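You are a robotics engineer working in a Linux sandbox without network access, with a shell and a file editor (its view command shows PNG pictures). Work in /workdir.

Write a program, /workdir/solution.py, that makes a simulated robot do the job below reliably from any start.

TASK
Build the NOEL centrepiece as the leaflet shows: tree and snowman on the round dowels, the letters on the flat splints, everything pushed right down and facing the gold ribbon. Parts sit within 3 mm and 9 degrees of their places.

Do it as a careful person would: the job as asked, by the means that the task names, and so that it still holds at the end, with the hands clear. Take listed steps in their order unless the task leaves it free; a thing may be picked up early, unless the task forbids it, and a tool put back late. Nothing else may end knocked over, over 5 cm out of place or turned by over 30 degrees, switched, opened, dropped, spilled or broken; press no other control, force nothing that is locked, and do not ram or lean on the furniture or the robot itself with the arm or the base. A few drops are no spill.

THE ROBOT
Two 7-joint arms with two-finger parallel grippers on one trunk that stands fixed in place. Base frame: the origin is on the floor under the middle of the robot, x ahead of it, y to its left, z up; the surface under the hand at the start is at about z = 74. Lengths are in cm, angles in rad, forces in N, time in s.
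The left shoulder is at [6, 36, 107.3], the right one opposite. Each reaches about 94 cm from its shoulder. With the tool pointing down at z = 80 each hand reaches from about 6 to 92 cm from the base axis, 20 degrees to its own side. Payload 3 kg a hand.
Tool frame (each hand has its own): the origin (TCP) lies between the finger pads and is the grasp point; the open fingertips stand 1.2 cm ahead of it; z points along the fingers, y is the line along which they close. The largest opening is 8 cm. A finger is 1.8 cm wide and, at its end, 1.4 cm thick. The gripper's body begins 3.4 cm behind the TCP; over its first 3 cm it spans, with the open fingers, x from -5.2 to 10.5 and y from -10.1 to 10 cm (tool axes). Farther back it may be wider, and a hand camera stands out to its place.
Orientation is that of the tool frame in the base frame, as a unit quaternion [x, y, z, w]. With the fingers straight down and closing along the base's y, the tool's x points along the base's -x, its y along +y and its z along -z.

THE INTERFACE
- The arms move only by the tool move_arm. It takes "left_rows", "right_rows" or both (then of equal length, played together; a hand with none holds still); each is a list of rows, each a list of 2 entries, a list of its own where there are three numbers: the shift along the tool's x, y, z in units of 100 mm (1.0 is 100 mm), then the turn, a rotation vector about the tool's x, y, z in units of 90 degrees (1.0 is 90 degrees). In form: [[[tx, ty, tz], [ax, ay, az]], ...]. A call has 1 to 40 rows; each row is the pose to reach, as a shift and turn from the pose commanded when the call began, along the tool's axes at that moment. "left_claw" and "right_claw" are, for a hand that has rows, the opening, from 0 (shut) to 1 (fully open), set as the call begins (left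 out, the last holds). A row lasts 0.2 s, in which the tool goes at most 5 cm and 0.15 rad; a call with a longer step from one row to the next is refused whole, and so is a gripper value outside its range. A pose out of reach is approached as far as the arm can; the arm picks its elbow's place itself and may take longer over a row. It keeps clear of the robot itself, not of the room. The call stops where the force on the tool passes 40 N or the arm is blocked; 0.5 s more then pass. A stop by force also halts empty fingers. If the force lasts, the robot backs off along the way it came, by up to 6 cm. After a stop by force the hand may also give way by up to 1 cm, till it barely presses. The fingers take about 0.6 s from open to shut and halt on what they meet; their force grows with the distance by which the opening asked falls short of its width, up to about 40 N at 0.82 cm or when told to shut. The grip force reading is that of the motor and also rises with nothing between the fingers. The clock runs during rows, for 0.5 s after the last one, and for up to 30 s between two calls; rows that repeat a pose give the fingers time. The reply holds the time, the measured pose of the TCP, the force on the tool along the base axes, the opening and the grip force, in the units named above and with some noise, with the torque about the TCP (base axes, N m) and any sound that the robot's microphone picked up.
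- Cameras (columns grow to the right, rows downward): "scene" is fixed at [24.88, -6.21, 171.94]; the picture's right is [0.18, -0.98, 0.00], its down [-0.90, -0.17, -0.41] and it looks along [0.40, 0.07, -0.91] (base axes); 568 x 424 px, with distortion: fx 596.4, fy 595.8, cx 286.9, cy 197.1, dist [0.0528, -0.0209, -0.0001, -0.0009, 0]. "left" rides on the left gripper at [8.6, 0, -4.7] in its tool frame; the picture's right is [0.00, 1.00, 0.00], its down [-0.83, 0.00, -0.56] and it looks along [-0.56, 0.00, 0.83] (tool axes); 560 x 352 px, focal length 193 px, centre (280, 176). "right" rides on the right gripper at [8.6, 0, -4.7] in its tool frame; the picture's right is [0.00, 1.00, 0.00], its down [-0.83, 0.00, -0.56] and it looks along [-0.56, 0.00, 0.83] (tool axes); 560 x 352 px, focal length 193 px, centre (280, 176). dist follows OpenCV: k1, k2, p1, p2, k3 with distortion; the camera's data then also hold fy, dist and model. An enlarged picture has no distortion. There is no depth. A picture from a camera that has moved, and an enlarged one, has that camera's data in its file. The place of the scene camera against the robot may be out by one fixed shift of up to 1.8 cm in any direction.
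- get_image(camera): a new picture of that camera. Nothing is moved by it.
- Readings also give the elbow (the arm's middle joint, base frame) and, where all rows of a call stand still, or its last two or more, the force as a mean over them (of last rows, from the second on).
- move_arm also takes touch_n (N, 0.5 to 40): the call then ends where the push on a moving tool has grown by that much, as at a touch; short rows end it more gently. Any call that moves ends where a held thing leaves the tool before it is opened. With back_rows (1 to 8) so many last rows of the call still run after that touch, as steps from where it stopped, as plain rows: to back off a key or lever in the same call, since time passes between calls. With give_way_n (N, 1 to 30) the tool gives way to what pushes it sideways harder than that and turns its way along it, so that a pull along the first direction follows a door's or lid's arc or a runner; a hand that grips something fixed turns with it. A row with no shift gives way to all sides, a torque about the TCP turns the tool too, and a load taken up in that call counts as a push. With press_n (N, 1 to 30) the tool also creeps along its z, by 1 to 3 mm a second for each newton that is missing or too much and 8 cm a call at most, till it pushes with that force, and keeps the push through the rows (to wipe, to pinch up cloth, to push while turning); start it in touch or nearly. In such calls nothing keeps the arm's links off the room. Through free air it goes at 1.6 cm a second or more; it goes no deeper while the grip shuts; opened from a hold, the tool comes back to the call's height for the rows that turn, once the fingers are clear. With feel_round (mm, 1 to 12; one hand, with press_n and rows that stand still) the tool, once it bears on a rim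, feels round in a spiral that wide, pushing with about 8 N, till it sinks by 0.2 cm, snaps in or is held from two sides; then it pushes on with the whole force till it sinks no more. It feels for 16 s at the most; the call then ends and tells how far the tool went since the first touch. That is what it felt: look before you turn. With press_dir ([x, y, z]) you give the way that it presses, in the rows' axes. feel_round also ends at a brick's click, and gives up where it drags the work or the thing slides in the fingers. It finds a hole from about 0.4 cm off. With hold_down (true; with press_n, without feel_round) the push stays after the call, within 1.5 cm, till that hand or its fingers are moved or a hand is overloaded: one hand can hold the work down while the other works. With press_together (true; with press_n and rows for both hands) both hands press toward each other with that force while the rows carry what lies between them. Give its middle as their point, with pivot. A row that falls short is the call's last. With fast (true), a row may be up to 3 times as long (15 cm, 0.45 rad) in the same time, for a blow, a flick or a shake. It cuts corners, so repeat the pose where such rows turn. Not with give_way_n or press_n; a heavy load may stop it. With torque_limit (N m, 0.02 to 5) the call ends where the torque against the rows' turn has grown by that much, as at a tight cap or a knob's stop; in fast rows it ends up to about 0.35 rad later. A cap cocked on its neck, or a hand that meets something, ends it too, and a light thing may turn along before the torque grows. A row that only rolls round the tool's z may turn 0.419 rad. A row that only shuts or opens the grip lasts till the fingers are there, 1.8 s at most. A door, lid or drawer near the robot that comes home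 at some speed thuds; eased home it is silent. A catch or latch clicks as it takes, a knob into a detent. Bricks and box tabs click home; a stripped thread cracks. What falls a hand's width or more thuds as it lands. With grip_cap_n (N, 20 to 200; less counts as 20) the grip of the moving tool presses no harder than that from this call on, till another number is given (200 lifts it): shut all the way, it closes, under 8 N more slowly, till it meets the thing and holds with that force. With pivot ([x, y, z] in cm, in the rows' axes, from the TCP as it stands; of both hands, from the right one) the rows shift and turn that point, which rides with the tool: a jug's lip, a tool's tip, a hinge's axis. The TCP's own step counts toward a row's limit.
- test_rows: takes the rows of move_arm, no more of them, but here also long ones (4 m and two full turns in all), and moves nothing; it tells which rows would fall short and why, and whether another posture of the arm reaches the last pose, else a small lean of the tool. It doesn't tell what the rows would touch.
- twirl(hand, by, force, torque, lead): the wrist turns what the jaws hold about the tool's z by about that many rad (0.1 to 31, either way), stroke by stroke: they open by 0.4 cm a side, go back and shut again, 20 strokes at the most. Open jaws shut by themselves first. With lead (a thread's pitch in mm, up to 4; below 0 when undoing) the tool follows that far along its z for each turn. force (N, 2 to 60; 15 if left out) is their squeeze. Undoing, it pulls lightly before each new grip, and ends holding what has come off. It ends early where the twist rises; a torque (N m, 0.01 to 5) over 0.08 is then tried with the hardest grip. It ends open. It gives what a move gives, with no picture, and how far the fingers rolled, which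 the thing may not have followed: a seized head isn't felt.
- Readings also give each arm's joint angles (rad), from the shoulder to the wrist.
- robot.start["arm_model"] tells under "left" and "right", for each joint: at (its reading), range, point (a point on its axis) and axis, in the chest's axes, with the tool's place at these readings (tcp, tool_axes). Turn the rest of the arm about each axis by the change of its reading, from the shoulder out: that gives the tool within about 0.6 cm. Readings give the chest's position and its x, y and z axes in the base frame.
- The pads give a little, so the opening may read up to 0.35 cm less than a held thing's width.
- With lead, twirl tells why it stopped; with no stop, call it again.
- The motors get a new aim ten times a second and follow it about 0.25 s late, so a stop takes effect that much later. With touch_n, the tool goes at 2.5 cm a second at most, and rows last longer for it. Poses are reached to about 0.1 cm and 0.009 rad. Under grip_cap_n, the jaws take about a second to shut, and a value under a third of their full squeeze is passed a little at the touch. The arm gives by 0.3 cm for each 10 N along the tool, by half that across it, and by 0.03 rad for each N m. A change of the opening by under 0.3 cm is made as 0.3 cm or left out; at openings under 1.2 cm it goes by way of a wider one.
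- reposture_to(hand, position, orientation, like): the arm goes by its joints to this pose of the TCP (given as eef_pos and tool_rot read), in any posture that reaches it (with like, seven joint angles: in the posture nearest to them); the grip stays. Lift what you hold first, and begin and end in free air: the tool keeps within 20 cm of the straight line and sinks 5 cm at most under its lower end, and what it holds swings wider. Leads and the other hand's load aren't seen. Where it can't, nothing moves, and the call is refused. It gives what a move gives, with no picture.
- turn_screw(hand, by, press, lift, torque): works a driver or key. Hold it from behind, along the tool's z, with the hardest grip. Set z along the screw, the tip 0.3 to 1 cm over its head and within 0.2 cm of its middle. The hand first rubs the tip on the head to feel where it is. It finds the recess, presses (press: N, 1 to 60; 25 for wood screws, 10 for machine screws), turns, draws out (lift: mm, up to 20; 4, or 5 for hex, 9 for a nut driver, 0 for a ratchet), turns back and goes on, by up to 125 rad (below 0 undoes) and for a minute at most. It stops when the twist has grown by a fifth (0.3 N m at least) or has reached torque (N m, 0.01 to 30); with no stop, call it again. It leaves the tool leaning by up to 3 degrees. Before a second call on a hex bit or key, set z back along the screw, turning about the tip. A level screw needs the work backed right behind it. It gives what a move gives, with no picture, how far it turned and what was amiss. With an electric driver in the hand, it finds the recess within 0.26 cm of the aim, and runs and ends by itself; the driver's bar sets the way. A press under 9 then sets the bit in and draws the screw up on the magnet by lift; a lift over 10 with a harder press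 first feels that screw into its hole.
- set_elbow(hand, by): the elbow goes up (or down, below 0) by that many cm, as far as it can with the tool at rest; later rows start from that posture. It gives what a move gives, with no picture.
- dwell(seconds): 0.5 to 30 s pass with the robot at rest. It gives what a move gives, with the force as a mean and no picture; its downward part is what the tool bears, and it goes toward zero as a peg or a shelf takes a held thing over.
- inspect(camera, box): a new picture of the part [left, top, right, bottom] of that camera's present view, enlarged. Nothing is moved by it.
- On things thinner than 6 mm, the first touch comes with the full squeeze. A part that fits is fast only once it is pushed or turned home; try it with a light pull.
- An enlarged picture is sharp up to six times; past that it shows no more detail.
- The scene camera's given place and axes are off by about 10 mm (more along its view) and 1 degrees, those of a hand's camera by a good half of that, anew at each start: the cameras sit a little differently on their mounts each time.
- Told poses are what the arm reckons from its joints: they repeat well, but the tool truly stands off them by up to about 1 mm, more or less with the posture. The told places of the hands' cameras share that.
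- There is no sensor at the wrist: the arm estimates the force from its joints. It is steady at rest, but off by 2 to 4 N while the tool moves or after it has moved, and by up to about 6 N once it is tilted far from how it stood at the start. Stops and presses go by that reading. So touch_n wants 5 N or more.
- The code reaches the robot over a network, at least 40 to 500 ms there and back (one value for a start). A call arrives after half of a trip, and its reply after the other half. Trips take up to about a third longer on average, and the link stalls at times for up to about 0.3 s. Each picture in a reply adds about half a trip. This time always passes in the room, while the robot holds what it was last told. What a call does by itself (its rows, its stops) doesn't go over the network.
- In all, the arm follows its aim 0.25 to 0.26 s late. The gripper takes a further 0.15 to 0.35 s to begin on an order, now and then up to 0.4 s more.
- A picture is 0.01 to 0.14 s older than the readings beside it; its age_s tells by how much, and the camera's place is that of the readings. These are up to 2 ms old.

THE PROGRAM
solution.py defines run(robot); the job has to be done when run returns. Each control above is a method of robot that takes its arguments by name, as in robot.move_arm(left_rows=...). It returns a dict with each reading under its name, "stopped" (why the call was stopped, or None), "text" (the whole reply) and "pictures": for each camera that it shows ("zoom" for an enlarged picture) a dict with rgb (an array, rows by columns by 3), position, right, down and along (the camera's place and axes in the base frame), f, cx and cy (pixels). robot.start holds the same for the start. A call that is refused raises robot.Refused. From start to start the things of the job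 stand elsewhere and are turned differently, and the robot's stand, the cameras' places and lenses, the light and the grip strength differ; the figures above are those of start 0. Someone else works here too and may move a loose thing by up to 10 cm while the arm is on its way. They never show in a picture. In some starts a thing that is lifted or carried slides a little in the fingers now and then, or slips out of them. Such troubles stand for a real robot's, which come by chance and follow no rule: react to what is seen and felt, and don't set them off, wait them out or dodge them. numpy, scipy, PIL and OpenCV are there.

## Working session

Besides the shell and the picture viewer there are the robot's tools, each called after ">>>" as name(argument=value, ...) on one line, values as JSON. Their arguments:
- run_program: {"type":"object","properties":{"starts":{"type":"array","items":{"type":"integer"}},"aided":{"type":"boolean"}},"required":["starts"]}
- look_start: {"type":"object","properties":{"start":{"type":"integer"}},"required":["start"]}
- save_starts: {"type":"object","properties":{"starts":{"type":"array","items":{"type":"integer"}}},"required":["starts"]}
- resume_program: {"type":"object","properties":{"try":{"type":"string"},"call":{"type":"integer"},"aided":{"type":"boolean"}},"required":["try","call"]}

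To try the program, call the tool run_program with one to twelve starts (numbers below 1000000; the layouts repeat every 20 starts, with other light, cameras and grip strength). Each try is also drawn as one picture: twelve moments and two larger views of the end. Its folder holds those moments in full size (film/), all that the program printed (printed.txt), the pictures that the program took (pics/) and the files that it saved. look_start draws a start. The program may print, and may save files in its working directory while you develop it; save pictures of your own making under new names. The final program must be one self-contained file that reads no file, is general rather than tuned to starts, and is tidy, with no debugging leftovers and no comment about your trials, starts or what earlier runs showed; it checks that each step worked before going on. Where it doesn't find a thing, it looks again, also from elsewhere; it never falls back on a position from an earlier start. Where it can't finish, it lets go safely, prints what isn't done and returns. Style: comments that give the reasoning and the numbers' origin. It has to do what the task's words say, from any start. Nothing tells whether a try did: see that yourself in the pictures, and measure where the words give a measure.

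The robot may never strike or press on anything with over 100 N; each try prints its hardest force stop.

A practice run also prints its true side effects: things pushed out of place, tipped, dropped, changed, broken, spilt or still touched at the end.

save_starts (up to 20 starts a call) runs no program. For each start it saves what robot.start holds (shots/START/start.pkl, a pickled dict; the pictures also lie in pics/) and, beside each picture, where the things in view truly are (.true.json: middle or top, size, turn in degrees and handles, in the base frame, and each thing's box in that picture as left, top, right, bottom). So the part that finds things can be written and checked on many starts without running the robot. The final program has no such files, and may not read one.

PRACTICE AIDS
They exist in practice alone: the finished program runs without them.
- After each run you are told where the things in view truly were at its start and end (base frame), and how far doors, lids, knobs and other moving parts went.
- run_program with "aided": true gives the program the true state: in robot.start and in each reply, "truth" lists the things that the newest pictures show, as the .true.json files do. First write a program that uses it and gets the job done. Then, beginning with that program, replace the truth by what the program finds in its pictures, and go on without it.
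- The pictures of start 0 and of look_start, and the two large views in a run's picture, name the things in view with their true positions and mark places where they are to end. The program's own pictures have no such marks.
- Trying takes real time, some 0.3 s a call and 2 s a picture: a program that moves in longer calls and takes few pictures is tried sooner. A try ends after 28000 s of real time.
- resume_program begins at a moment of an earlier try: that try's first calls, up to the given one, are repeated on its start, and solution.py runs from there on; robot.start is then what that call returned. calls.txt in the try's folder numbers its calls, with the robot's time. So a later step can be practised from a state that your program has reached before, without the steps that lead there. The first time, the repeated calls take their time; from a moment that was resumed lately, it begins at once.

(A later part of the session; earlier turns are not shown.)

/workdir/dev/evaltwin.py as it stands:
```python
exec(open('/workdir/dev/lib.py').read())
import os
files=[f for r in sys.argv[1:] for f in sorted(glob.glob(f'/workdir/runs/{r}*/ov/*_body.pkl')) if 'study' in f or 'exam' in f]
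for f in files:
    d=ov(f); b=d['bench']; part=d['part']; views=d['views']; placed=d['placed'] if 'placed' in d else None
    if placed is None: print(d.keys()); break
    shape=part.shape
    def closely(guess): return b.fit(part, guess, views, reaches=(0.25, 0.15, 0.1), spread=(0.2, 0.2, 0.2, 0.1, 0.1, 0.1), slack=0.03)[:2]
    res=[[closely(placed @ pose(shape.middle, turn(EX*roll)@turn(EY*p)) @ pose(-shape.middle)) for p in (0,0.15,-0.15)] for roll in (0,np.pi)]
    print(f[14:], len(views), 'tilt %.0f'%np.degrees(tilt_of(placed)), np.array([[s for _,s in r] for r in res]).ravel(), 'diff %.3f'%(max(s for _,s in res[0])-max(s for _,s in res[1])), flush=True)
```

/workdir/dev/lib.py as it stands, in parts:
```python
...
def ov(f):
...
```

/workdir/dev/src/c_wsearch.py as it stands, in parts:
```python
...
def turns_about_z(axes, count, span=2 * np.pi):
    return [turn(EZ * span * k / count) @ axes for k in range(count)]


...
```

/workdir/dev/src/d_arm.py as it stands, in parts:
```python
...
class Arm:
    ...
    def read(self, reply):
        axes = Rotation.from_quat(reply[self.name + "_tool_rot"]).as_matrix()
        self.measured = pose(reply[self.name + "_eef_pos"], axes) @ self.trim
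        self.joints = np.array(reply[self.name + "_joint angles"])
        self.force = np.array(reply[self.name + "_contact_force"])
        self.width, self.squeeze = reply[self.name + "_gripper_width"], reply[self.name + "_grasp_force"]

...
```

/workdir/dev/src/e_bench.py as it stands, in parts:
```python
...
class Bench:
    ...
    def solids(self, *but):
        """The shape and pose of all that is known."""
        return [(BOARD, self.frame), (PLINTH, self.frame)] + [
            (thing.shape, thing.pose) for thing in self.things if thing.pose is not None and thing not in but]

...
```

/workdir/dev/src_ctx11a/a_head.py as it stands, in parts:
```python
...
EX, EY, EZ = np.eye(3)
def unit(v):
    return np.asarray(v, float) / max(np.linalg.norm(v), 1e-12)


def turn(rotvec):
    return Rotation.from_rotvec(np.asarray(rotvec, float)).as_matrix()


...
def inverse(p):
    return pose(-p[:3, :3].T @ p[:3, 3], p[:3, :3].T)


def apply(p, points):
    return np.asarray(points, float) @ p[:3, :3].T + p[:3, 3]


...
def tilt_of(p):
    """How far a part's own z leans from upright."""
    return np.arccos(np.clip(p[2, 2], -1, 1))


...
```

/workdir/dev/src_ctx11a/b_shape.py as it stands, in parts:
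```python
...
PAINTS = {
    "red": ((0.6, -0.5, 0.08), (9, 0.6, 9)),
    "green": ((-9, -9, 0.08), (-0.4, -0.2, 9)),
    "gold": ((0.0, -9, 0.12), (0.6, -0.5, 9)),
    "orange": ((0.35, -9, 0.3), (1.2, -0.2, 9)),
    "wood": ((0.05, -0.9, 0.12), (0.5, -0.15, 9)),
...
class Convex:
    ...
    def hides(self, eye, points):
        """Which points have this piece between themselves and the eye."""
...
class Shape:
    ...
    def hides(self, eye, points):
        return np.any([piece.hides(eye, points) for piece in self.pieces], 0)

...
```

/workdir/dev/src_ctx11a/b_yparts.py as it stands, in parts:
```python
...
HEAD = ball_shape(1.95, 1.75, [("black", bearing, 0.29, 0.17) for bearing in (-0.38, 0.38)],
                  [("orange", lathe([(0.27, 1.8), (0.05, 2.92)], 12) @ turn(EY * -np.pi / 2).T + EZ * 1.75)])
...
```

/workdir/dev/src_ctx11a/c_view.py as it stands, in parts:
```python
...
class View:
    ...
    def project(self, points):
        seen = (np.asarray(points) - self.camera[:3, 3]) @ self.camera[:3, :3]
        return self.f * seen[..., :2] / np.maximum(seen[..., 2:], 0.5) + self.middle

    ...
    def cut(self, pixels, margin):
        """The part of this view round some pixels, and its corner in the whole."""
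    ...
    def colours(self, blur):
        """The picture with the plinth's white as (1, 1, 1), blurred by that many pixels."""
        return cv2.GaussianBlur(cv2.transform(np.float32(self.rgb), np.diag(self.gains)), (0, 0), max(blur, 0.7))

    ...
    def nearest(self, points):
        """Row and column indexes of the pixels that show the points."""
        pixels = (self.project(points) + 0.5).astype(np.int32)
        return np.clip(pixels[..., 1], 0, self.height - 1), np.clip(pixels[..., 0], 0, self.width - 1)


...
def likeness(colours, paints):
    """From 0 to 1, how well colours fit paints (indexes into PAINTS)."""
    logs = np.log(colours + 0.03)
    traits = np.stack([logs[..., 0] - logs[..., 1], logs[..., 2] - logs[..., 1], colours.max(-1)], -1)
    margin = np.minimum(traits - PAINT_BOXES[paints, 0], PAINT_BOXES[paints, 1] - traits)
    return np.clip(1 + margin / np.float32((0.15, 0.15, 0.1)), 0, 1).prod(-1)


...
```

```bash
cd /workdir/dev; cat hook_log.py; sed -i "s/placed=d\['placed'\] if 'placed' in d else None/placed=d['X']/" evaltwin.py; python3 evaltwin.py 050 049 048
```

```text
# ---- dev hook: logging
import pickle, time, os, traceback
np.set_printoptions(precision=2,suppress=True,linewidth=200)
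LOG=open('log.txt','w'); ST=dict(t=0,calls=0,n=0,truth=[]); FITS=[]; RT={}
def log(*a): print('%4d %5.0f'%(ST['calls'],ST['t']),*a,file=LOG,flush=True)
class Spy:
    def __init__(s,r): s.r=r; s.start=r.start; s.Refused=r.Refused
    def __getattr__(s,k):
        f=getattr(s.r,k)
        def g(**kw):
            ST['calls']+=1
            t0=time.time(); r=f(**kw); e=RT.setdefault(k,[0,0]); e[0]+=1; e[1]+=time.time()-t0
            ST['t']=r.get('time_s',ST['t'])
            if r.get('truth'): ST['truth']=r['truth']
            if k=='move_arm':
                n='left' if 'left_rows' in kw else 'right'
                tail=[l for l in r['text'].split('\n') if 'heard' in l or 'sound' in l]
                if r['stopped'] or tail: log('   STOP',(r['stopped'] or '').split(';')[0][11:],tail,r[n+'_eef_pos'],r[n+'_contact_force'])
            if k=='test_rows' and 'short' in r['text']: log('   test',r['text'][:5],r['text'].split('(',1)[-1][:110])
            return r
        return g
def draw(shape,placed,view,others=(),warp=np.eye(4)):
    img=np.ascontiguousarray(np.uint8(np.clip(view.rgb,0,255)))
    index,crease,points,pixels,normals=outline(shape,warp@placed,view,[*others,*in_the_way(view,shape)])
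    if len(index)<2: return img
    off,sure=find_edges(view,pixels,normals,shape.paints[index],crease,0.08*np.median(view.scale(points)))
    for p,s in zip(pixels,sure):
        cv2.circle(img,tuple(int(round(x)) for x in p*16),24,(0,255,255) if s>0.5 else (255,0,255),-1,cv2.LINE_AA,4)
    return img
_bfit=Bench.fit
def bfit(self,thing,guess,views,**o):
    r=_bfit(self,thing,guess,views,**o); del FITS[:-150]; FITS.append((thing,guess,views,o,r,self.solids(thing,self.leaflet)[1:])); return r
Bench.fit=bfit
def dump(tag,thing):
    F=[f for f in FITS if f[0] is thing]
    if not F: return ''
    thing,guess,views,o,(X,sc,seen),others=max(F,key=lambda f:f[4][1]); ST['n']+=1
    name='%03d_%s_%s'%(ST['n'],tag,thing.name[4:].replace("'s ",'_').replace(' ','_'))
    os.makedirs('ov',exist_ok=True)
    if views: cv2.imwrite('ov/'+name+'.jpg',np.hstack([draw(thing.shape,X,v,others,squashed(v,o.get('squash',(1,))[0])) for v in views[:2]])[...,::-1])
    pickle.dump(dict(guess=guess,X=X,o=o,thing=thing.name,others=[(t.name,t.pose) for t in JOB[0].bench.things if t.pose is not None and t is not thing],frame=JOB[0].bench.frame,
        views=[dict(tool=v.tool,camera=v.camera,f=v.f,middle=v.middle,jpg=cv2.imencode('.png',np.uint8(np.clip(v.rgb,0,255)))[1],opening=v.opening,gains=v.gains,load=v.load and (v.load.part.name,v.load.pose)) for v in views]),open('ov/'+name+'.pkl','wb'))
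    d=apply(X,thing.shape.middle)-apply(guess,thing.shape.middle)
    return '[%d] sc %.2f seen %.0f d %s r %s n%d'%(ST['n'],sc,seen,d,np.degrees(rotvec_of(X@inverse(guess))).round(1),len(F))
def wrapm(cls,name,after=None,before=None):
    f=getattr(cls,name)
    def g(self,*a,**k):
        if before: before(self,*a,**k)
        try: r=f(self,*a,**k)
        except Mishap as e:
            if after: after(self,'MISHAP',*a,**k)
            log('  MISHAP',name,e); raise
        if after: after(self,r,*a,**k)
        return r
    setattr(cls,name,g)
def pl(s,r,poses,**o):
    if r and 'short' in r: log('   play',r,'miss %.2f %.3f'%gap(poses[-1],s.measured),'trim',s.trim[:3,3])
wrapm(Arm,'play',pl)
def clear(*a,**k): FITS.clear()
def say(p):
    g=p.grip.tool; y,l=yaw_and_lean(p.goal@g); y0,l0=yaw_and_lean(p.start@g)
    return f"{p.part.name} {p.arm.name} cost {p.cost:.2f} w {p.grip.width:.1f} open {p.opening:.1f} at {(g[:3,3]+.3*g[:3,2]).round(1)} from {p.part.place().round(1)} yaw {np.degrees(y0):.0f} to {p.goal[:3,3].round(1)} yaw {np.degrees(y):.0f} lean {np.degrees(l[:2]).round()} rise {p.rise:.2f}"
def ih(s,r,arm,*a):
    if not isinstance(r,str): LAST['held']=r
    rel='' if isinstance(r,str) else 'rel %s %s'%(((r@arm.load.grip.tool)@pose(EZ*.3))[:3,3]-EZ*.3,np.degrees(rotvec_of(r@arm.load.grip.tool)).round(1))
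    log('   hand w',arm.width,'N',arm.squeeze,rel,dump('hand',arm.load.part).split(' d ')[0],'n',len(FITS),'z %.2f'%arm.measured[2,3],'F',arm.force)
wrapm(Job,'in_hand',ih,clear)
wrapm(Job,'sight',lambda s,r,arm,part,h: log('   sight',r if isinstance(r,str) else r-apply(s.bench.frame,part.seat+EZ*part.depth),dump('peg',part.peg) if part.peg else ''),clear)
wrapm(Job,'examine',lambda s,r,part: log('  examine',part.name,'' if part.pose is None else (apply(inverse(s.bench.frame),part.place())-part.seat-part.shape.middle,'yaw %.1f tilt %.1f'%(np.degrees(yaw_of(part.pose)),np.degrees(tilt_of(part.pose)))),dump('exam',part).split(' d ')[0]),clear)
wrapm(Job,'pick',None,lambda s,p: log('PICK',say(p),'q',p.arm.joints))
LAST={}
wrapm(Job,'sink',lambda s,r,arm,e,t,w: log('   sink',w,r,'' if isinstance(r,str) else 'foot %s'%((arm.measured@LAST['held']-e)[:3,3])))
wrapm(Job,'adjust',None,lambda s,p: log('ADJUST',say(p)))
wrapm(Job,'let_go',None,lambda s,arm,pl: log('   let go w',arm.width,arm.squeeze,'F',arm.force,'foot',(arm.measured@LAST.get('held',np.eye(4))-pl)[:3,3]))
wrapm(Arm,'close',lambda s,r,o,w: log('   close %.2f'%o,r,s.width,s.squeeze))
wrapm(Arm,'untwist',lambda s,r,g: log('   untwist',s.name,s.joints))
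wrapm(Job,'next_step',lambda s,r,p: time.process_time()-LAST['c']>8 and log('   planned in %.0f'%(time.process_time()-LAST['c'])),lambda s,p: LAST.update(c=time.process_time()))
wrapm(Job,'pick'); wrapm(Job,'insert'); wrapm(Job,'set_down')
wrapm(Job,'calibrate',lambda s,r,arm,p: log('calib',arm.name,r if r is None or isinstance(r,str) else r[:3,3]))
wrapm(Job,'put_away',None,lambda s,a: log('PUT AWAY'))
def rf(s,r,thing,views,close=True):
    if close or not r: log('   refit',thing.name,r,dump('refit',thing))
wrapm(Bench,'refit',rf,clear)
def fnd(s,r,views):
    log('find: missing',[t.name for t in s.things if t.pose is None],'found',[(t.name,t.place().round(1).tolist(),round(np.degrees(tilt_of(t.pose)))) for t in ST['miss'] if t.pose is not None] if len(ST['miss'])<6 else '','cpu %.0f'%(time.process_time()-ST['c']))
    if len(ST['miss'])<6 or any(t.pose is None for t in s.things):
        ST['n']+=1; os.makedirs('ov',exist_ok=True)
        pickle.dump(dict(missing=[t.name for t in ST['miss']],poses=[t.pose for t in s.things],done=[p.done for p in s.parts],frame=s.frame,views=[dict(tool=v.tool,camera=v.camera,f=v.f,middle=v.middle,jpg=cv2.imencode('.jpg',np.uint8(np.clip(v.rgb,0,255)),[1,97])[1],opening=v.opening,gains=v.gains,load=None) for v in views]),open('ov/%03d_find.pkl'%ST['n'],'wb'))
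    FITS.clear()
def fnd0(s,views): ST['miss']=[t for t in s.things if t.pose is None]; ST['c']=time.process_time()
wrapm(Bench,'find',fnd,fnd0)
def checkpoint(s,part):
    if part.steps>1: return
    pickle.dump(dict(frame=s.bench.frame,poses=[t.pose for t in s.bench.things],done=[p.done for p in s.bench.parts],arms=[(a.mount,a.gains,a.trim,a.aim) for a in s.arms],call=ST['calls']),open('state_%02d.pkl'%s.bench.parts.index(part),'wb'))
    log('== BUILD',s.bench.parts.index(part),part.name)
wrapm(Job,'step',None,checkpoint)
wrapm(Job,'study',lambda s,r,part: log('  study',part.name,'' if part.pose is None else (part.place().round(1),'up',part.pose[:3,2],'yaw %.0f'%np.degrees(yaw_of(part.pose))),dump('study',part)),clear)
def pres(s,r,g):
    if not isinstance(r,str): log('PRESENT',say(r[0]._replace(start=r[0].goal)),'giver z',g.measured[:3,2],'taker z',r[1][:3,2],'q',g.joints)
wrapm(Job,'present',pres); wrapm(Job,'hand_over'); wrapm(Job,'withdraw',None,lambda s,a: log('   withdraw',a.name,[(b.width,b.squeeze,b.force) for b in s.arms]))
wrapm(Job,'drag',lambda s,r,p: log('   dragged to',s.active.measured[:3,3],'F',s.active.force),lambda s,p: log('DRAG',p.name,p.place()))
JOB=[]
def run(robot):
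    job=Job(Spy(robot)); JOB.append(job); t0=time.time()
    if robot.start['time_s']>1:
        words=open('/workdir/dev/resume.txt').read().split(); S=pickle.load(open(words[0],'rb'))
        ST['calls']=S['call']
        def prepare():
            job.bench=Bench(S['frame'])
            for t,p in zip(job.bench.things,S['poses']): t.pose=p
            for t,d in zip(job.bench.parts,S['done']): t.done=d
            for a,v in zip(job.arms,S['arms']): a.mount,a.gains,a.trim,a.aim=v; a.read(robot.start)
            if words[1:]:
                p=job.bench.parts[int(words[1])]; p.pose=None; p.last_place=np.array(words[2:5],float); p.steps=1
                for a in job.arms: a.aim=a.measured
                globals().get('DROPPED',set()).add(int(words[1]))
        job.prepare=prepare
    job.work()
    import resource; log('END cpu %.0f real %.0f MB %d'%(time.process_time(),time.time()-t0,resource.getrusage(0).ru_maxrss//1024),{k:(v[0],round(v[1])) for k,v in RT.items()})
050_start65/ov/065_study_body.pkl 4 tilt 0 [0.88  0.837 0.859 0.875 0.871 0.853] diff 0.005
050_start65/ov/074_exam_body.pkl 3 tilt 0 [0.789 0.789 0.789 0.709 0.749 0.766] diff 0.023
050_start66/ov/065_study_body.pkl 4 tilt 0 [0.855 0.825 0.848 0.831 0.838 0.824] diff 0.017
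050_start66/ov/074_exam_body.pkl 7 tilt 0 [0.807 0.806 0.805 0.742 0.773 0.777] diff 0.030
050_start67/ov/071_study_body.pkl 4 tilt 1 [0.853 0.836 0.834 0.849 0.855 0.829] diff -0.003
050_start67/ov/080_exam_body.pkl 7 tilt 0 [0.794 0.794 0.796 0.76  0.766 0.766] diff 0.030
050_start68/ov/079_study_body.pkl 4 tilt 0 [0.869 0.839 0.864 0.843 0.849 0.839] diff 0.020
050_start68/ov/088_exam_body.pkl 7 tilt 0 [0.818 0.815 0.816 0.779 0.795 0.792] diff 0.023
050_start70/ov/065_study_body.pkl 4 tilt 1 [0.854 0.836 0.824 0.847 0.834 0.821] diff 0.007
050_start70/ov/071_study_body.pkl 4 tilt 64 [0.851 0.784 0.866 0.853 0.802 0.814] diff 0.013
050_start70/ov/074_study_body.pkl 4 tilt 65 [0.868 0.805 0.874 0.863 0.815 0.82 ] diff 0.011
050_start70/ov/077_study_body.pkl 4 tilt 65 [0.857 0.819 0.859 0.848 0.8   0.823] diff 0.012
050_start70/ov/080_study_body.pkl 4 tilt 62 [0.866 0.799 0.816 0.855 0.811 0.824] diff 0.011
050_start70/ov/086_study_body.pkl 4 tilt 39 [0.87  0.843 0.812 0.848 0.842 0.827] diff 0.022
050_start70/ov/097_exam_body.pkl 3 tilt 0 [0.78  0.785 0.771 0.663 0.734 0.751] diff 0.034
050_start71/ov/089_study_body.pkl 4 tilt 1 [0.862 0.828 0.837 0.84  0.85  0.831] diff 0.012
050_start71/ov/095_study_body.pkl 4 tilt 136 [0.821 0.831 0.807 0.843 0.764 0.842] diff -0.013
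050_start71/ov/110_study_body.pkl 4 tilt 141 [0.909 0.907 0.908 0.87  0.82  0.874] diff 0.034
050_start71/ov/116_study_body.pkl 4 tilt 38 [0.876 0.864 0.869 0.883 0.867 0.909] diff -0.033
050_start71/ov/125_exam_body.pkl 7 tilt 6 [0.802 0.764 0.795 0.808 0.779 0.81 ] diff -0.008
050_start72/ov/077_study_body.pkl 4 tilt 0 [0.873 0.843 0.857 0.842 0.848 0.842] diff 0.026
050_start72/ov/086_exam_body.pkl 7 tilt 0 [0.823 0.821 0.82  0.754 0.787 0.79 ] diff 0.034
049_start57/ov/065_study_body.pkl 4 tilt 1 [0.87  0.865 0.846 0.854 0.868 0.837] diff 0.002
049_start57/ov/074_exam_body.pkl 7 tilt 1 [0.82  0.816 0.82  0.778 0.799 0.789] diff 0.021
049_start57/ov/076_exam_body.pkl 7 tilt 0 [0.822 0.818 0.823 0.795 0.81  0.795] diff 0.013
049_start57/ov/078_exam_body.pkl 7 tilt 0 [0.825 0.823 0.828 0.766 0.795 0.805] diff 0.023
049_start58/ov/065_study_body.pkl 4 tilt 0 [0.862 0.826 0.843 0.83  0.842 0.837] diff 0.020
049_start58/ov/074_exam_body.pkl 7 tilt 0 [0.811 0.814 0.811 0.762 0.784 0.789] diff 0.025
049_start58/ov/076_exam_body.pkl 7 tilt 0 [0.83  0.827 0.828 0.769 0.795 0.799] diff 0.030
049_start58/ov/180_exam_body.pkl 7 tilt 1 [0.828 0.828 0.829 0.815 0.834 0.82 ] diff -0.005
049_start59/ov/090_study_body.pkl 4 tilt 0 [0.88  0.849 0.869 0.855 0.874 0.854] diff 0.006
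049_start59/ov/099_exam_body.pkl 7 tilt 0 [0.82  0.816 0.821 0.778 0.793 0.793] diff 0.027
049_start59/ov/101_exam_body.pkl 3 tilt 1 [0.794 0.805 0.79  0.72  0.774 0.784] diff 0.021
049_start59/ov/224_exam_body.pkl 7 tilt 1 [0.728 0.729 0.728 0.743 0.747 0.728] diff -0.019
049_start60/ov/075_study_body.pkl 4 tilt 0 [0.857 0.824 0.843 0.829 0.836 0.828] diff 0.022
049_start60/ov/084_exam_body.pkl 7 tilt 0 [0.81  0.804 0.809 0.791 0.787 0.792] diff 0.018
049_start60/ov/086_exam_body.pkl 7 tilt 1 [0.805 0.805 0.802 0.781 0.789 0.78 ] diff 0.016
049_start60/ov/194_exam_body.pkl 7 tilt 2 [0.818 0.806 0.794 0.826 0.828 0.812] diff -0.010
049_start61/ov/071_study_body.pkl 4 tilt 0 [0.871 0.845 0.848 0.856 0.865 0.846] diff 0.006
049_start61/ov/080_exam_body.pkl 7 tilt 0 [0.786 0.786 0.786 0.742 0.758 0.753] diff 0.027
049_start61/ov/184_exam_body.pkl 7 tilt 1 [0.753 0.758 0.739 0.745 0.77  0.751] diff -0.013
049_start62/ov/065_study_body.pkl 4 tilt 1 [0.848 0.81  0.822 0.812 0.821 0.82 ] diff 0.027
049_start62/ov/069_study_body.pkl 4 tilt 1 [0.86  0.826 0.839 0.823 0.826 0.821] diff 0.034
049_start62/ov/078_exam_body.pkl 7 tilt 0 [0.78  0.78  0.781 0.712 0.741 0.746] diff 0.035
049_start62/ov/198_exam_body.pkl 7 tilt 1 [0.785 0.782 0.777 0.796 0.79  0.764] diff -0.011
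049_start63/ov/065_study_body.pkl 4 tilt 1 [0.874 0.866 0.863 0.867 0.858 0.84 ] diff 0.007
049_start63/ov/074_exam_body.pkl 7 tilt 0 [0.818 0.818 0.815 0.759 0.79  0.797] diff 0.021
049_start63/ov/184_exam_body.pkl 7 tilt 0 [0.835 0.831 0.834 0.838 0.847 0.832] diff -0.011
049_start64/ov/065_study_body.pkl 4 tilt 1 [0.859 0.855 0.862 0.861 0.846 0.823] diff 0.001
049_start64/ov/074_exam_body.pkl 7 tilt 0 [0.793 0.788 0.794 0.778 0.766 0.758] diff 0.016
049_start64/ov/076_exam_body.pkl 7 tilt 0 [0.809 0.804 0.807 0.784 0.779 0.777] diff 0.025
049_start64/ov/190_exam_body.pkl 7 tilt 1 [0.827 0.826 0.809 0.824 0.845 0.817] diff -0.018
048_start49/ov/065_study_body.pkl 4 tilt 0 [0.855 0.824 0.82  0.819 0.836 0.826] diff 0.019
048_start49/ov/076_exam_body.pkl 7 tilt 0 [0.786 0.788 0.788 0.717 0.74  0.745] diff 0.043
048_start49/ov/209_exam_body.pkl 7 tilt 1 [0.802 0.798 0.798 0.81  0.811 0.789] diff -0.009
048_start50/ov/065_study_body.pkl 4 tilt 1 [0.862 0.846 0.865 0.847 0.844 0.838] diff 0.018
048_start50/ov/070_study_body.pkl 4 tilt 1 [0.86  0.784 0.853 0.852 0.853 0.825] diff 0.007
048_start50/ov/079_exam_body.pkl 7 tilt 0 [0.806 0.806 0.805 0.759 0.779 0.775] diff 0.027
048_start50/ov/081_exam_body.pkl 7 tilt 0 [0.791 0.79  0.791 0.728 0.767 0.759] diff 0.024
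048_start50/ov/191_exam_body.pkl 7 tilt 1 [0.82  0.814 0.815 0.832 0.84  0.821] diff -0.020
048_start51/ov/065_study_body.pkl 4 tilt 0 [0.876 0.845 0.861 0.855 0.868 0.849] diff 0.008
048_start51/ov/074_exam_body.pkl 7 tilt 1 [0.788 0.79  0.787 0.741 0.752 0.756] diff 0.034
048_start52/ov/069_study_body.pkl 4 tilt 0 [0.864 0.828 0.851 0.834 0.845 0.832] diff 0.019
048_start52/ov/078_exam_body.pkl 7 tilt 1 [0.818 0.818 0.82  0.762 0.782 0.795] diff 0.024
048_start52/ov/197_exam_body.pkl 7 tilt 1 [0.828 0.827 0.826 0.824 0.839 0.816] diff -0.011
048_start53/ov/065_study_body.pkl 4 tilt 0 [0.82  0.774 0.796 0.796 0.802 0.783] diff 0.017
048_start53/ov/074_exam_body.pkl 7 tilt 0 [0.828 0.83  0.825 0.775 0.798 0.801] diff 0.029
048_start53/ov/076_exam_body.pkl 7 tilt 0 [0.835 0.838 0.835 0.772 0.811 0.805] diff 0.027
048_start53/ov/192_exam_body.pkl 7 tilt 1 [0.826 0.824 0.829 0.845 0.855 0.824] diff -0.026
048_start54/ov/071_study_body.pkl 4 tilt 0 [0.879 0.832 0.864 0.854 0.865 0.859] diff 0.014
048_start54/ov/080_exam_body.pkl 7 tilt 1 [0.83  0.835 0.832 0.766 0.805 0.801] diff 0.030
048_start54/ov/199_exam_body.pkl 7 tilt 1 [0.834 0.829 0.825 0.85  0.858 0.827] diff -0.025
048_start55/ov/071_study_body.pkl 4 tilt 0 [0.868 0.833 0.841 0.843 0.854 0.84 ] diff 0.014
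048_start55/ov/080_exam_body.pkl 7 tilt 0 [0.791 0.788 0.788 0.72  0.771 0.76 ] diff 0.020
048_start55/ov/194_exam_body.pkl 7 tilt 1 [0.83  0.835 0.817 0.839 0.84  0.818] diff -0.006
048_start56/ov/065_study_body.pkl 4 tilt 1 [0.853 0.809 0.848 0.829 0.838 0.814] diff 0.016
048_start56/ov/074_exam_body.pkl 3 tilt 0 [0.803 0.801 0.802 0.697 0.738 0.782] diff 0.021
048_start56/ov/248_exam_body.pkl 7 tilt 1 [0.813 0.812 0.808 0.807 0.824 0.811] diff -0.010
048_start56/ov/249_exam_body.pkl 7 tilt 2 [0.808 0.813 0.804 0.792 0.813 0.798] diff 0.000
048_start56/ov/250_exam_body.pkl 7 tilt 1 [0.805 0.808 0.806 0.807 0.807 0.793] diff 0.001
048_start56/ov/251_exam_body.pkl 7 tilt 2 [0.811 0.811 0.808 0.819 0.822 0.799] diff -0.011
048_start56/ov/252_exam_body.pkl 7 tilt 2 [0.814 0.818 0.812 0.811 0.833 0.807] diff -0.015
048_start56/ov/253_exam_body.pkl 7 tilt 2 [0.821 0.823 0.816 0.814 0.82  0.801] diff 0.003
048_start56/ov/254_exam_body.pkl 7 tilt 1 [0.809 0.809 0.81  0.803 0.823 0.789] diff -0.013
048_start56/ov/255_exam_body.pkl 7 tilt 1 [0.818 0.819 0.81  0.834 0.827 0.804] diff -0.015
048_start56/ov/256_exam_body.pkl 7 tilt 1 [0.819 0.817 0.818 0.829 0.826 0.796] diff -0.010
048_start56/ov/257_exam_body.pkl 7 tilt 2 [0.812 0.816 0.796 0.815 0.815 0.792] diff 0.001
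048_start56/ov/258_exam_body.pkl 7 tilt 1 [0.815 0.814 0.814 0.805 0.822 0.803] diff -0.008
048_start56/ov/259_exam_body.pkl 7 tilt 2 [0.822 0.827 0.822 0.801 0.83  0.812] diff -0.002
```

```bash
cd /workdir/dev; cat > evaltwin.py <<'EOF'
exec(open('/workdir/dev/lib.py').read())
def spot_maps(shape, centre, views, others, blur):
    out=[]
    for view in views:
        scale, eye = view.scale(centre), view.camera[:3, 3]
        front = centre + shape.radius * unit(eye - centre)
        if any(other.hides(apply(inverse(where), eye), apply(inverse(where), front[None]))[0] for other, where in others):
            continue
        view = view.cut(view.project(centre[None]), 6 * scale)[0]
        fine, coarse = view.colours(0.05 * scale), view.colours(0.4 * scale)
        contrast = np.clip(np.linalg.norm(fine - coarse, axis=2) / (coarse.max(2) + 0.1) / 0.3 - 0.2, 0, 1)
        contrast *= fine.min(2) < coarse.min(2)
        out.append((view,unit(eye-centre),{paint:cv2.GaussianBlur(likeness(fine, list(PAINTS).index(paint)) * contrast, (0, 0), blur * scale) for paint in ('dark','red','black','orange')}))
    return out
def merit(shape,centre,maps,choices,sat):
    pivot=shape.pieces[0].middle
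    spots = [(paint, middle, normal, 0.35) for paint, middle, normal, _ in shape.marks]
    spots += [("orange", shape.pieces[1].middle, -EX, -0.2)] if shape is HEAD else []
    score=0
    for view,toeye,m in maps:
        for paint,middle,normal,facing in spots:
            sees=choices@normal@toeye>facing
            score=score+sees*(np.minimum(2*m[paint][view.nearest(centre+choices@(middle-pivot))],sat)-0.15)
    return score
small=np.array([turn(np.array(r)) for r in itertools.product(np.arange(-.2,.21,.05),repeat=3)])
flip=turn(EX*np.pi)
files=[f for r in sys.argv[2:] for f in sorted(glob.glob(f'/workdir/runs/{r}*/ov/*{sys.argv[1]}*.pkl'))]
for f in files:
    d=ov(f); b=d['bench']; part=d['part']; views=d['views']; placed=d['X']; shape=part.shape
    if len(views)<3: continue
    centre=apply(placed,shape.pieces[0].middle); R=placed[:3,:3]
    out=[]
    for blur,sat in ((0.15,1),(0.15,9),(0.25,9)):
        maps=spot_maps(shape,centre,views,b.solids(part),blur)
        if 'exam' in f:
            sp=np.array(turns_about_z(np.eye(3),48)); A,B=sp,flip@sp
        else: A,B=R@small,R@flip@small
        a,c=(np.max(merit(shape,centre,maps,x,sat)) for x in (A,B))
        out.append('%5.1f %5.1f d %5.1f'%(a,c,a-c))
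    print(f[14:], len(views), 'tilt %3.0f'%np.degrees(tilt_of(placed)), ' | '.join(out), flush=True)
EOF
python3 evaltwin.py study_body 050 049 047 046 045 044 043 042 041 040 2>&1 | tail -80
```

```text
050_start65/ov/065_study_body.pkl 4 tilt   0   6.3   4.6 d   1.7 |   8.8   6.3 d   2.4 |   4.4   3.8 d   0.6
050_start66/ov/065_study_body.pkl 4 tilt   0   7.3   5.4 d   1.8 |  10.0   6.9 d   3.1 |   5.3   4.3 d   1.0
050_start67/ov/071_study_body.pkl 4 tilt   1   6.2   4.7 d   1.5 |   9.0   7.0 d   2.0 |   4.8   4.2 d   0.5
050_start68/ov/079_study_body.pkl 4 tilt   0   6.6   5.4 d   1.2 |   9.6   6.8 d   2.8 |   5.1   4.3 d   0.8
050_start70/ov/065_study_body.pkl 4 tilt   1   5.6   5.3 d   0.4 |   8.5   7.5 d   1.1 |   4.7   4.6 d   0.1
050_start70/ov/071_study_body.pkl 4 tilt  64   3.8   2.4 d   1.4 |   4.4   2.7 d   1.7 |   2.0   1.5 d   0.5
050_start70/ov/074_study_body.pkl 4 tilt  65   3.7   2.3 d   1.4 |   4.4   2.5 d   1.9 |   2.0   1.4 d   0.6
050_start70/ov/077_study_body.pkl 4 tilt  65   3.8   2.4 d   1.4 |   4.4   2.6 d   1.8 |   2.0   1.5 d   0.6
050_start70/ov/080_study_body.pkl 4 tilt  62   3.6   2.4 d   1.2 |   4.2   2.5 d   1.7 |   2.0   1.4 d   0.5
050_start70/ov/086_study_body.pkl 4 tilt  39   4.9   3.7 d   1.2 |   6.0   4.2 d   1.8 |   2.9   2.2 d   0.7
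050_start71/ov/089_study_body.pkl 4 tilt   1   6.7   5.4 d   1.3 |   9.3   6.6 d   2.7 |   4.9   4.1 d   0.7
050_start71/ov/095_study_body.pkl 4 tilt 136   3.6   4.9 d  -1.2 |   4.6   6.2 d  -1.7 |   2.7   3.2 d  -0.5
050_start71/ov/110_study_body.pkl 4 tilt 141   5.1   4.7 d   0.3 |   6.2   5.6 d   0.6 |   3.4   3.1 d   0.4
050_start71/ov/116_study_body.pkl 4 tilt  38   4.9   5.0 d  -0.1 |   5.4   6.3 d  -0.9 |   3.0   3.4 d  -0.3
050_start72/ov/077_study_body.pkl 4 tilt   0   6.4   5.2 d   1.2 |   8.9   6.3 d   2.6 |   4.7   3.9 d   0.8
049_start57/ov/065_study_body.pkl 4 tilt   1   6.6   5.7 d   0.9 |   9.9   7.2 d   2.7 |   5.3   4.6 d   0.7
049_start58/ov/065_study_body.pkl 4 tilt   0   6.5   5.7 d   0.8 |   9.3   6.3 d   2.9 |   4.8   3.8 d   0.9
049_start59/ov/090_study_body.pkl 4 tilt   0   7.2   5.3 d   1.9 |   9.8   6.5 d   3.3 |   4.8   3.9 d   0.9
049_start60/ov/075_study_body.pkl 4 tilt   0   7.2   5.5 d   1.8 |  10.3   6.9 d   3.5 |   5.5   4.4 d   1.1
049_start61/ov/071_study_body.pkl 4 tilt   0   6.7   4.8 d   1.9 |   9.3   6.5 d   2.8 |   4.7   3.9 d   0.8
049_start62/ov/065_study_body.pkl 4 tilt   1   6.5   5.7 d   0.9 |   9.3   6.6 d   2.8 |   4.9   4.1 d   0.9
049_start62/ov/069_study_body.pkl 4 tilt   1   6.5   5.2 d   1.3 |   9.2   6.5 d   2.7 |   4.9   4.0 d   0.9
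049_start63/ov/065_study_body.pkl 4 tilt   1   6.0   5.1 d   0.9 |   9.0   7.0 d   2.0 |   4.9   4.4 d   0.5
049_start64/ov/065_study_body.pkl 4 tilt   1   5.8   5.2 d   0.5 |   8.9   7.5 d   1.4 |   5.1   4.9 d   0.2
046_start42/ov/077_study_body.pkl 4 tilt   0   6.4   5.7 d   0.8 |   9.4   6.7 d   2.7 |   5.0   4.2 d   0.8
046_start43/ov/077_study_body.pkl 4 tilt   1   6.0   5.0 d   1.0 |   8.4   7.0 d   1.5 |   4.6   4.1 d   0.4
046_start44/ov/069_study_body.pkl 4 tilt   1   5.7   5.1 d   0.6 |   9.0   7.5 d   1.5 |   5.1   4.8 d   0.3
046_start45/ov/075_study_body.pkl 4 tilt   0   7.0   4.7 d   2.3 |   9.4   6.2 d   3.2 |   4.6   3.7 d   0.9
046_start46/ov/081_study_body.pkl 4 tilt   0   7.1   5.8 d   1.3 |  10.3   6.8 d   3.5 |   5.4   4.3 d   1.1
046_start47/ov/077_study_body.pkl 4 tilt   0   6.4   5.2 d   1.1 |   9.6   7.0 d   2.6 |   5.1   4.4 d   0.7
046_start48/ov/073_study_body.pkl 4 tilt   0   6.6   5.4 d   1.2 |   9.6   6.8 d   2.8 |   5.2   4.3 d   0.9
044_start34/ov/019_study_body.pkl 4 tilt   1   6.4   5.5 d   1.0 |   8.8   6.5 d   2.3 |   4.6   4.0 d   0.6
044_start34/ov/025_study_body.pkl 4 tilt   0   6.1   5.1 d   1.0 |   8.5   6.5 d   2.0 |   4.5   4.1 d   0.4
044_start35/ov/010_study_body.pkl 4 tilt   1   7.1   5.8 d   1.3 |   9.6   6.4 d   3.2 |   4.9   3.9 d   0.9
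044_start35/ov/024_study_body.pkl 4 tilt   0   6.5   5.8 d   0.7 |   9.2   6.7 d   2.5 |   4.9   4.1 d   0.9
044_start36/ov/010_study_body.pkl 4 tilt   0   6.8   5.6 d   1.2 |   9.5   6.6 d   2.9 |   5.0   4.1 d   0.8
044_start36/ov/022_study_body.pkl 4 tilt   1   6.5   6.0 d   0.5 |   9.7   7.6 d   2.1 |   5.2   4.8 d   0.3
```

```bash
cd /workdir/dev; python3 evaltwin.py exam_body 050 049 048 2>&1 | awk '{print $1,$2,$4,$10,$11,$13}' | sort -k6 -n | head -20; python3 evaltwin.py exam_head 050 049 048 2>&1 | awk '{print $1,$2,$4,$10,$11,$13}' | sort -k6 -n | head -20; python3 evaltwin.py study_head 050 049 2>&1 | awk '{print $1,$2,$4,$10,$11,$13}' | sort -k6 -n | head -20
```

```text
050_start71/ov/125_exam_body.pkl 7 6 16.4 17.5 -1.1
049_start60/ov/194_exam_body.pkl 7 2 5.5 2.2 3.3
048_start56/ov/074_exam_body.pkl 3 0 5.5 2.0 3.5
048_start54/ov/199_exam_body.pkl 7 1 5.7 1.8 3.9
049_start64/ov/190_exam_body.pkl 7 1 7.7 3.1 4.6
050_start65/ov/074_exam_body.pkl 3 0 9.4 4.7 4.7
048_start52/ov/197_exam_body.pkl 7 1 6.5 1.7 4.8
048_start49/ov/209_exam_body.pkl 7 1 7.4 2.3 5.1
049_start59/ov/099_exam_body.pkl 7 0 16.9 11.8 5.1
049_start64/ov/074_exam_body.pkl 7 0 13.6 8.4 5.1
049_start59/ov/101_exam_body.pkl 3 1 9.7 4.5 5.2
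048_start53/ov/192_exam_body.pkl 7 1 7.8 2.4 5.4
050_start70/ov/097_exam_body.pkl 3 0 7.2 1.7 5.4
049_start61/ov/184_exam_body.pkl 7 1 8.0 2.5 5.5
048_start50/ov/191_exam_body.pkl 7 1 8.1 2.4 5.7
048_start56/ov/256_exam_body.pkl 7 1 6.9 1.2 5.7
049_start59/ov/224_exam_body.pkl 7 1 8.2 2.6 5.7
049_start60/ov/086_exam_body.pkl 7 1 16.3 10.5 5.7
048_start56/ov/248_exam_body.pkl 7 1 8.3 2.4 5.8
048_start56/ov/255_exam_body.pkl 7 1 7.2 1.3 5.8
048_start54/ov/200_exam_head.pkl 3 1 0.0 0.0 0.0
049_start59/ov/225_exam_head.pkl 7 1 0.0 0.0 0.0
049_start60/ov/195_exam_head.pkl 7 0 0.0 0.0 0.0
049_start64/ov/191_exam_head.pkl 3 1 0.0 0.0 0.0
048_start52/ov/198_exam_head.pkl 3 1 3.6 2.3 1.3
049_start58/ov/181_exam_head.pkl 3 1 3.8 2.4 1.3
049_start61/ov/185_exam_head.pkl 3 1 3.8 2.3 1.5
048_start55/ov/195_exam_head.pkl 3 1 4.5 2.6 1.9
049_start63/ov/185_exam_head.pkl 7 0 6.5 4.5 2.0
048_start50/ov/192_exam_head.pkl 3 1 6.0 3.4 2.6
048_start53/ov/193_exam_head.pkl 3 1 6.9 4.0 2.8
050_start70/ov/113_exam_head.pkl 3 1 5.8 3.0 2.8
049_start57/ov/088_exam_head.pkl 3 0 6.5 3.6 2.9
048_start54/ov/090_exam_head.pkl 3 1 7.0 4.0 3.0
049_start62/ov/094_exam_head.pkl 3 1 7.0 4.0 3.0
048_start49/ov/086_exam_head.pkl 3 1 8.5 5.2 3.2
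050_start67/ov/090_exam_head.pkl 3 1 7.3 4.1 3.2
050_start70/ov/115_exam_head.pkl 3 1 7.0 3.9 3.2
048_start49/ov/210_exam_head.pkl 3 1 7.7 4.4 3.3
048_start50/ov/093_exam_head.pkl 3 1 9.2 5.8 3.3
049_start61/ov/081_study_head.pkl 4 0 10.9 11.5 -0.6
049_start64/ov/216_study_head.pkl 4 80 4.3 4.5 -0.3
049_start64/ov/225_study_head.pkl 4 79 4.3 4.6 -0.3
050_start71/ov/141_study_head.pkl 4 98 2.6 2.8 -0.2
049_start64/ov/213_study_head.pkl 4 80 4.4 4.5 -0.1
049_start64/ov/222_study_head.pkl 4 80 4.5 4.6 -0.1
050_start71/ov/151_study_head.pkl 4 115 4.3 4.4 -0.1
049_start64/ov/219_study_head.pkl 4 81 4.4 4.4 -0.0
050_start71/ov/154_study_head.pkl 4 114 4.7 4.8 -0.0
049_start64/ov/210_study_head.pkl 4 79 4.4 4.3 0.1
049_start64/ov/204_study_head.pkl 4 78 4.2 4.0 0.2
049_start64/ov/207_study_head.pkl 4 79 4.6 4.5 0.2
050_start71/ov/148_study_head.pkl 4 92 4.6 4.5 0.2
049_start64/ov/228_study_head.pkl 4 101 4.4 4.1 0.3
050_start71/ov/145_study_head.pkl 4 92 3.1 2.8 0.3
049_start64/ov/230_study_head.pkl 4 101 4.2 3.8 0.4
050_start70/ov/098_study_head.pkl 4 1 11.9 11.3 0.6
049_start57/ov/079_study_head.pkl 4 1 12.4 11.7 0.7
050_start72/ov/093_study_head.pkl 4 0 11.6 10.8 0.8
050_start70/ov/104_study_head.pkl 4 0 12.1 11.2 0.9
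```

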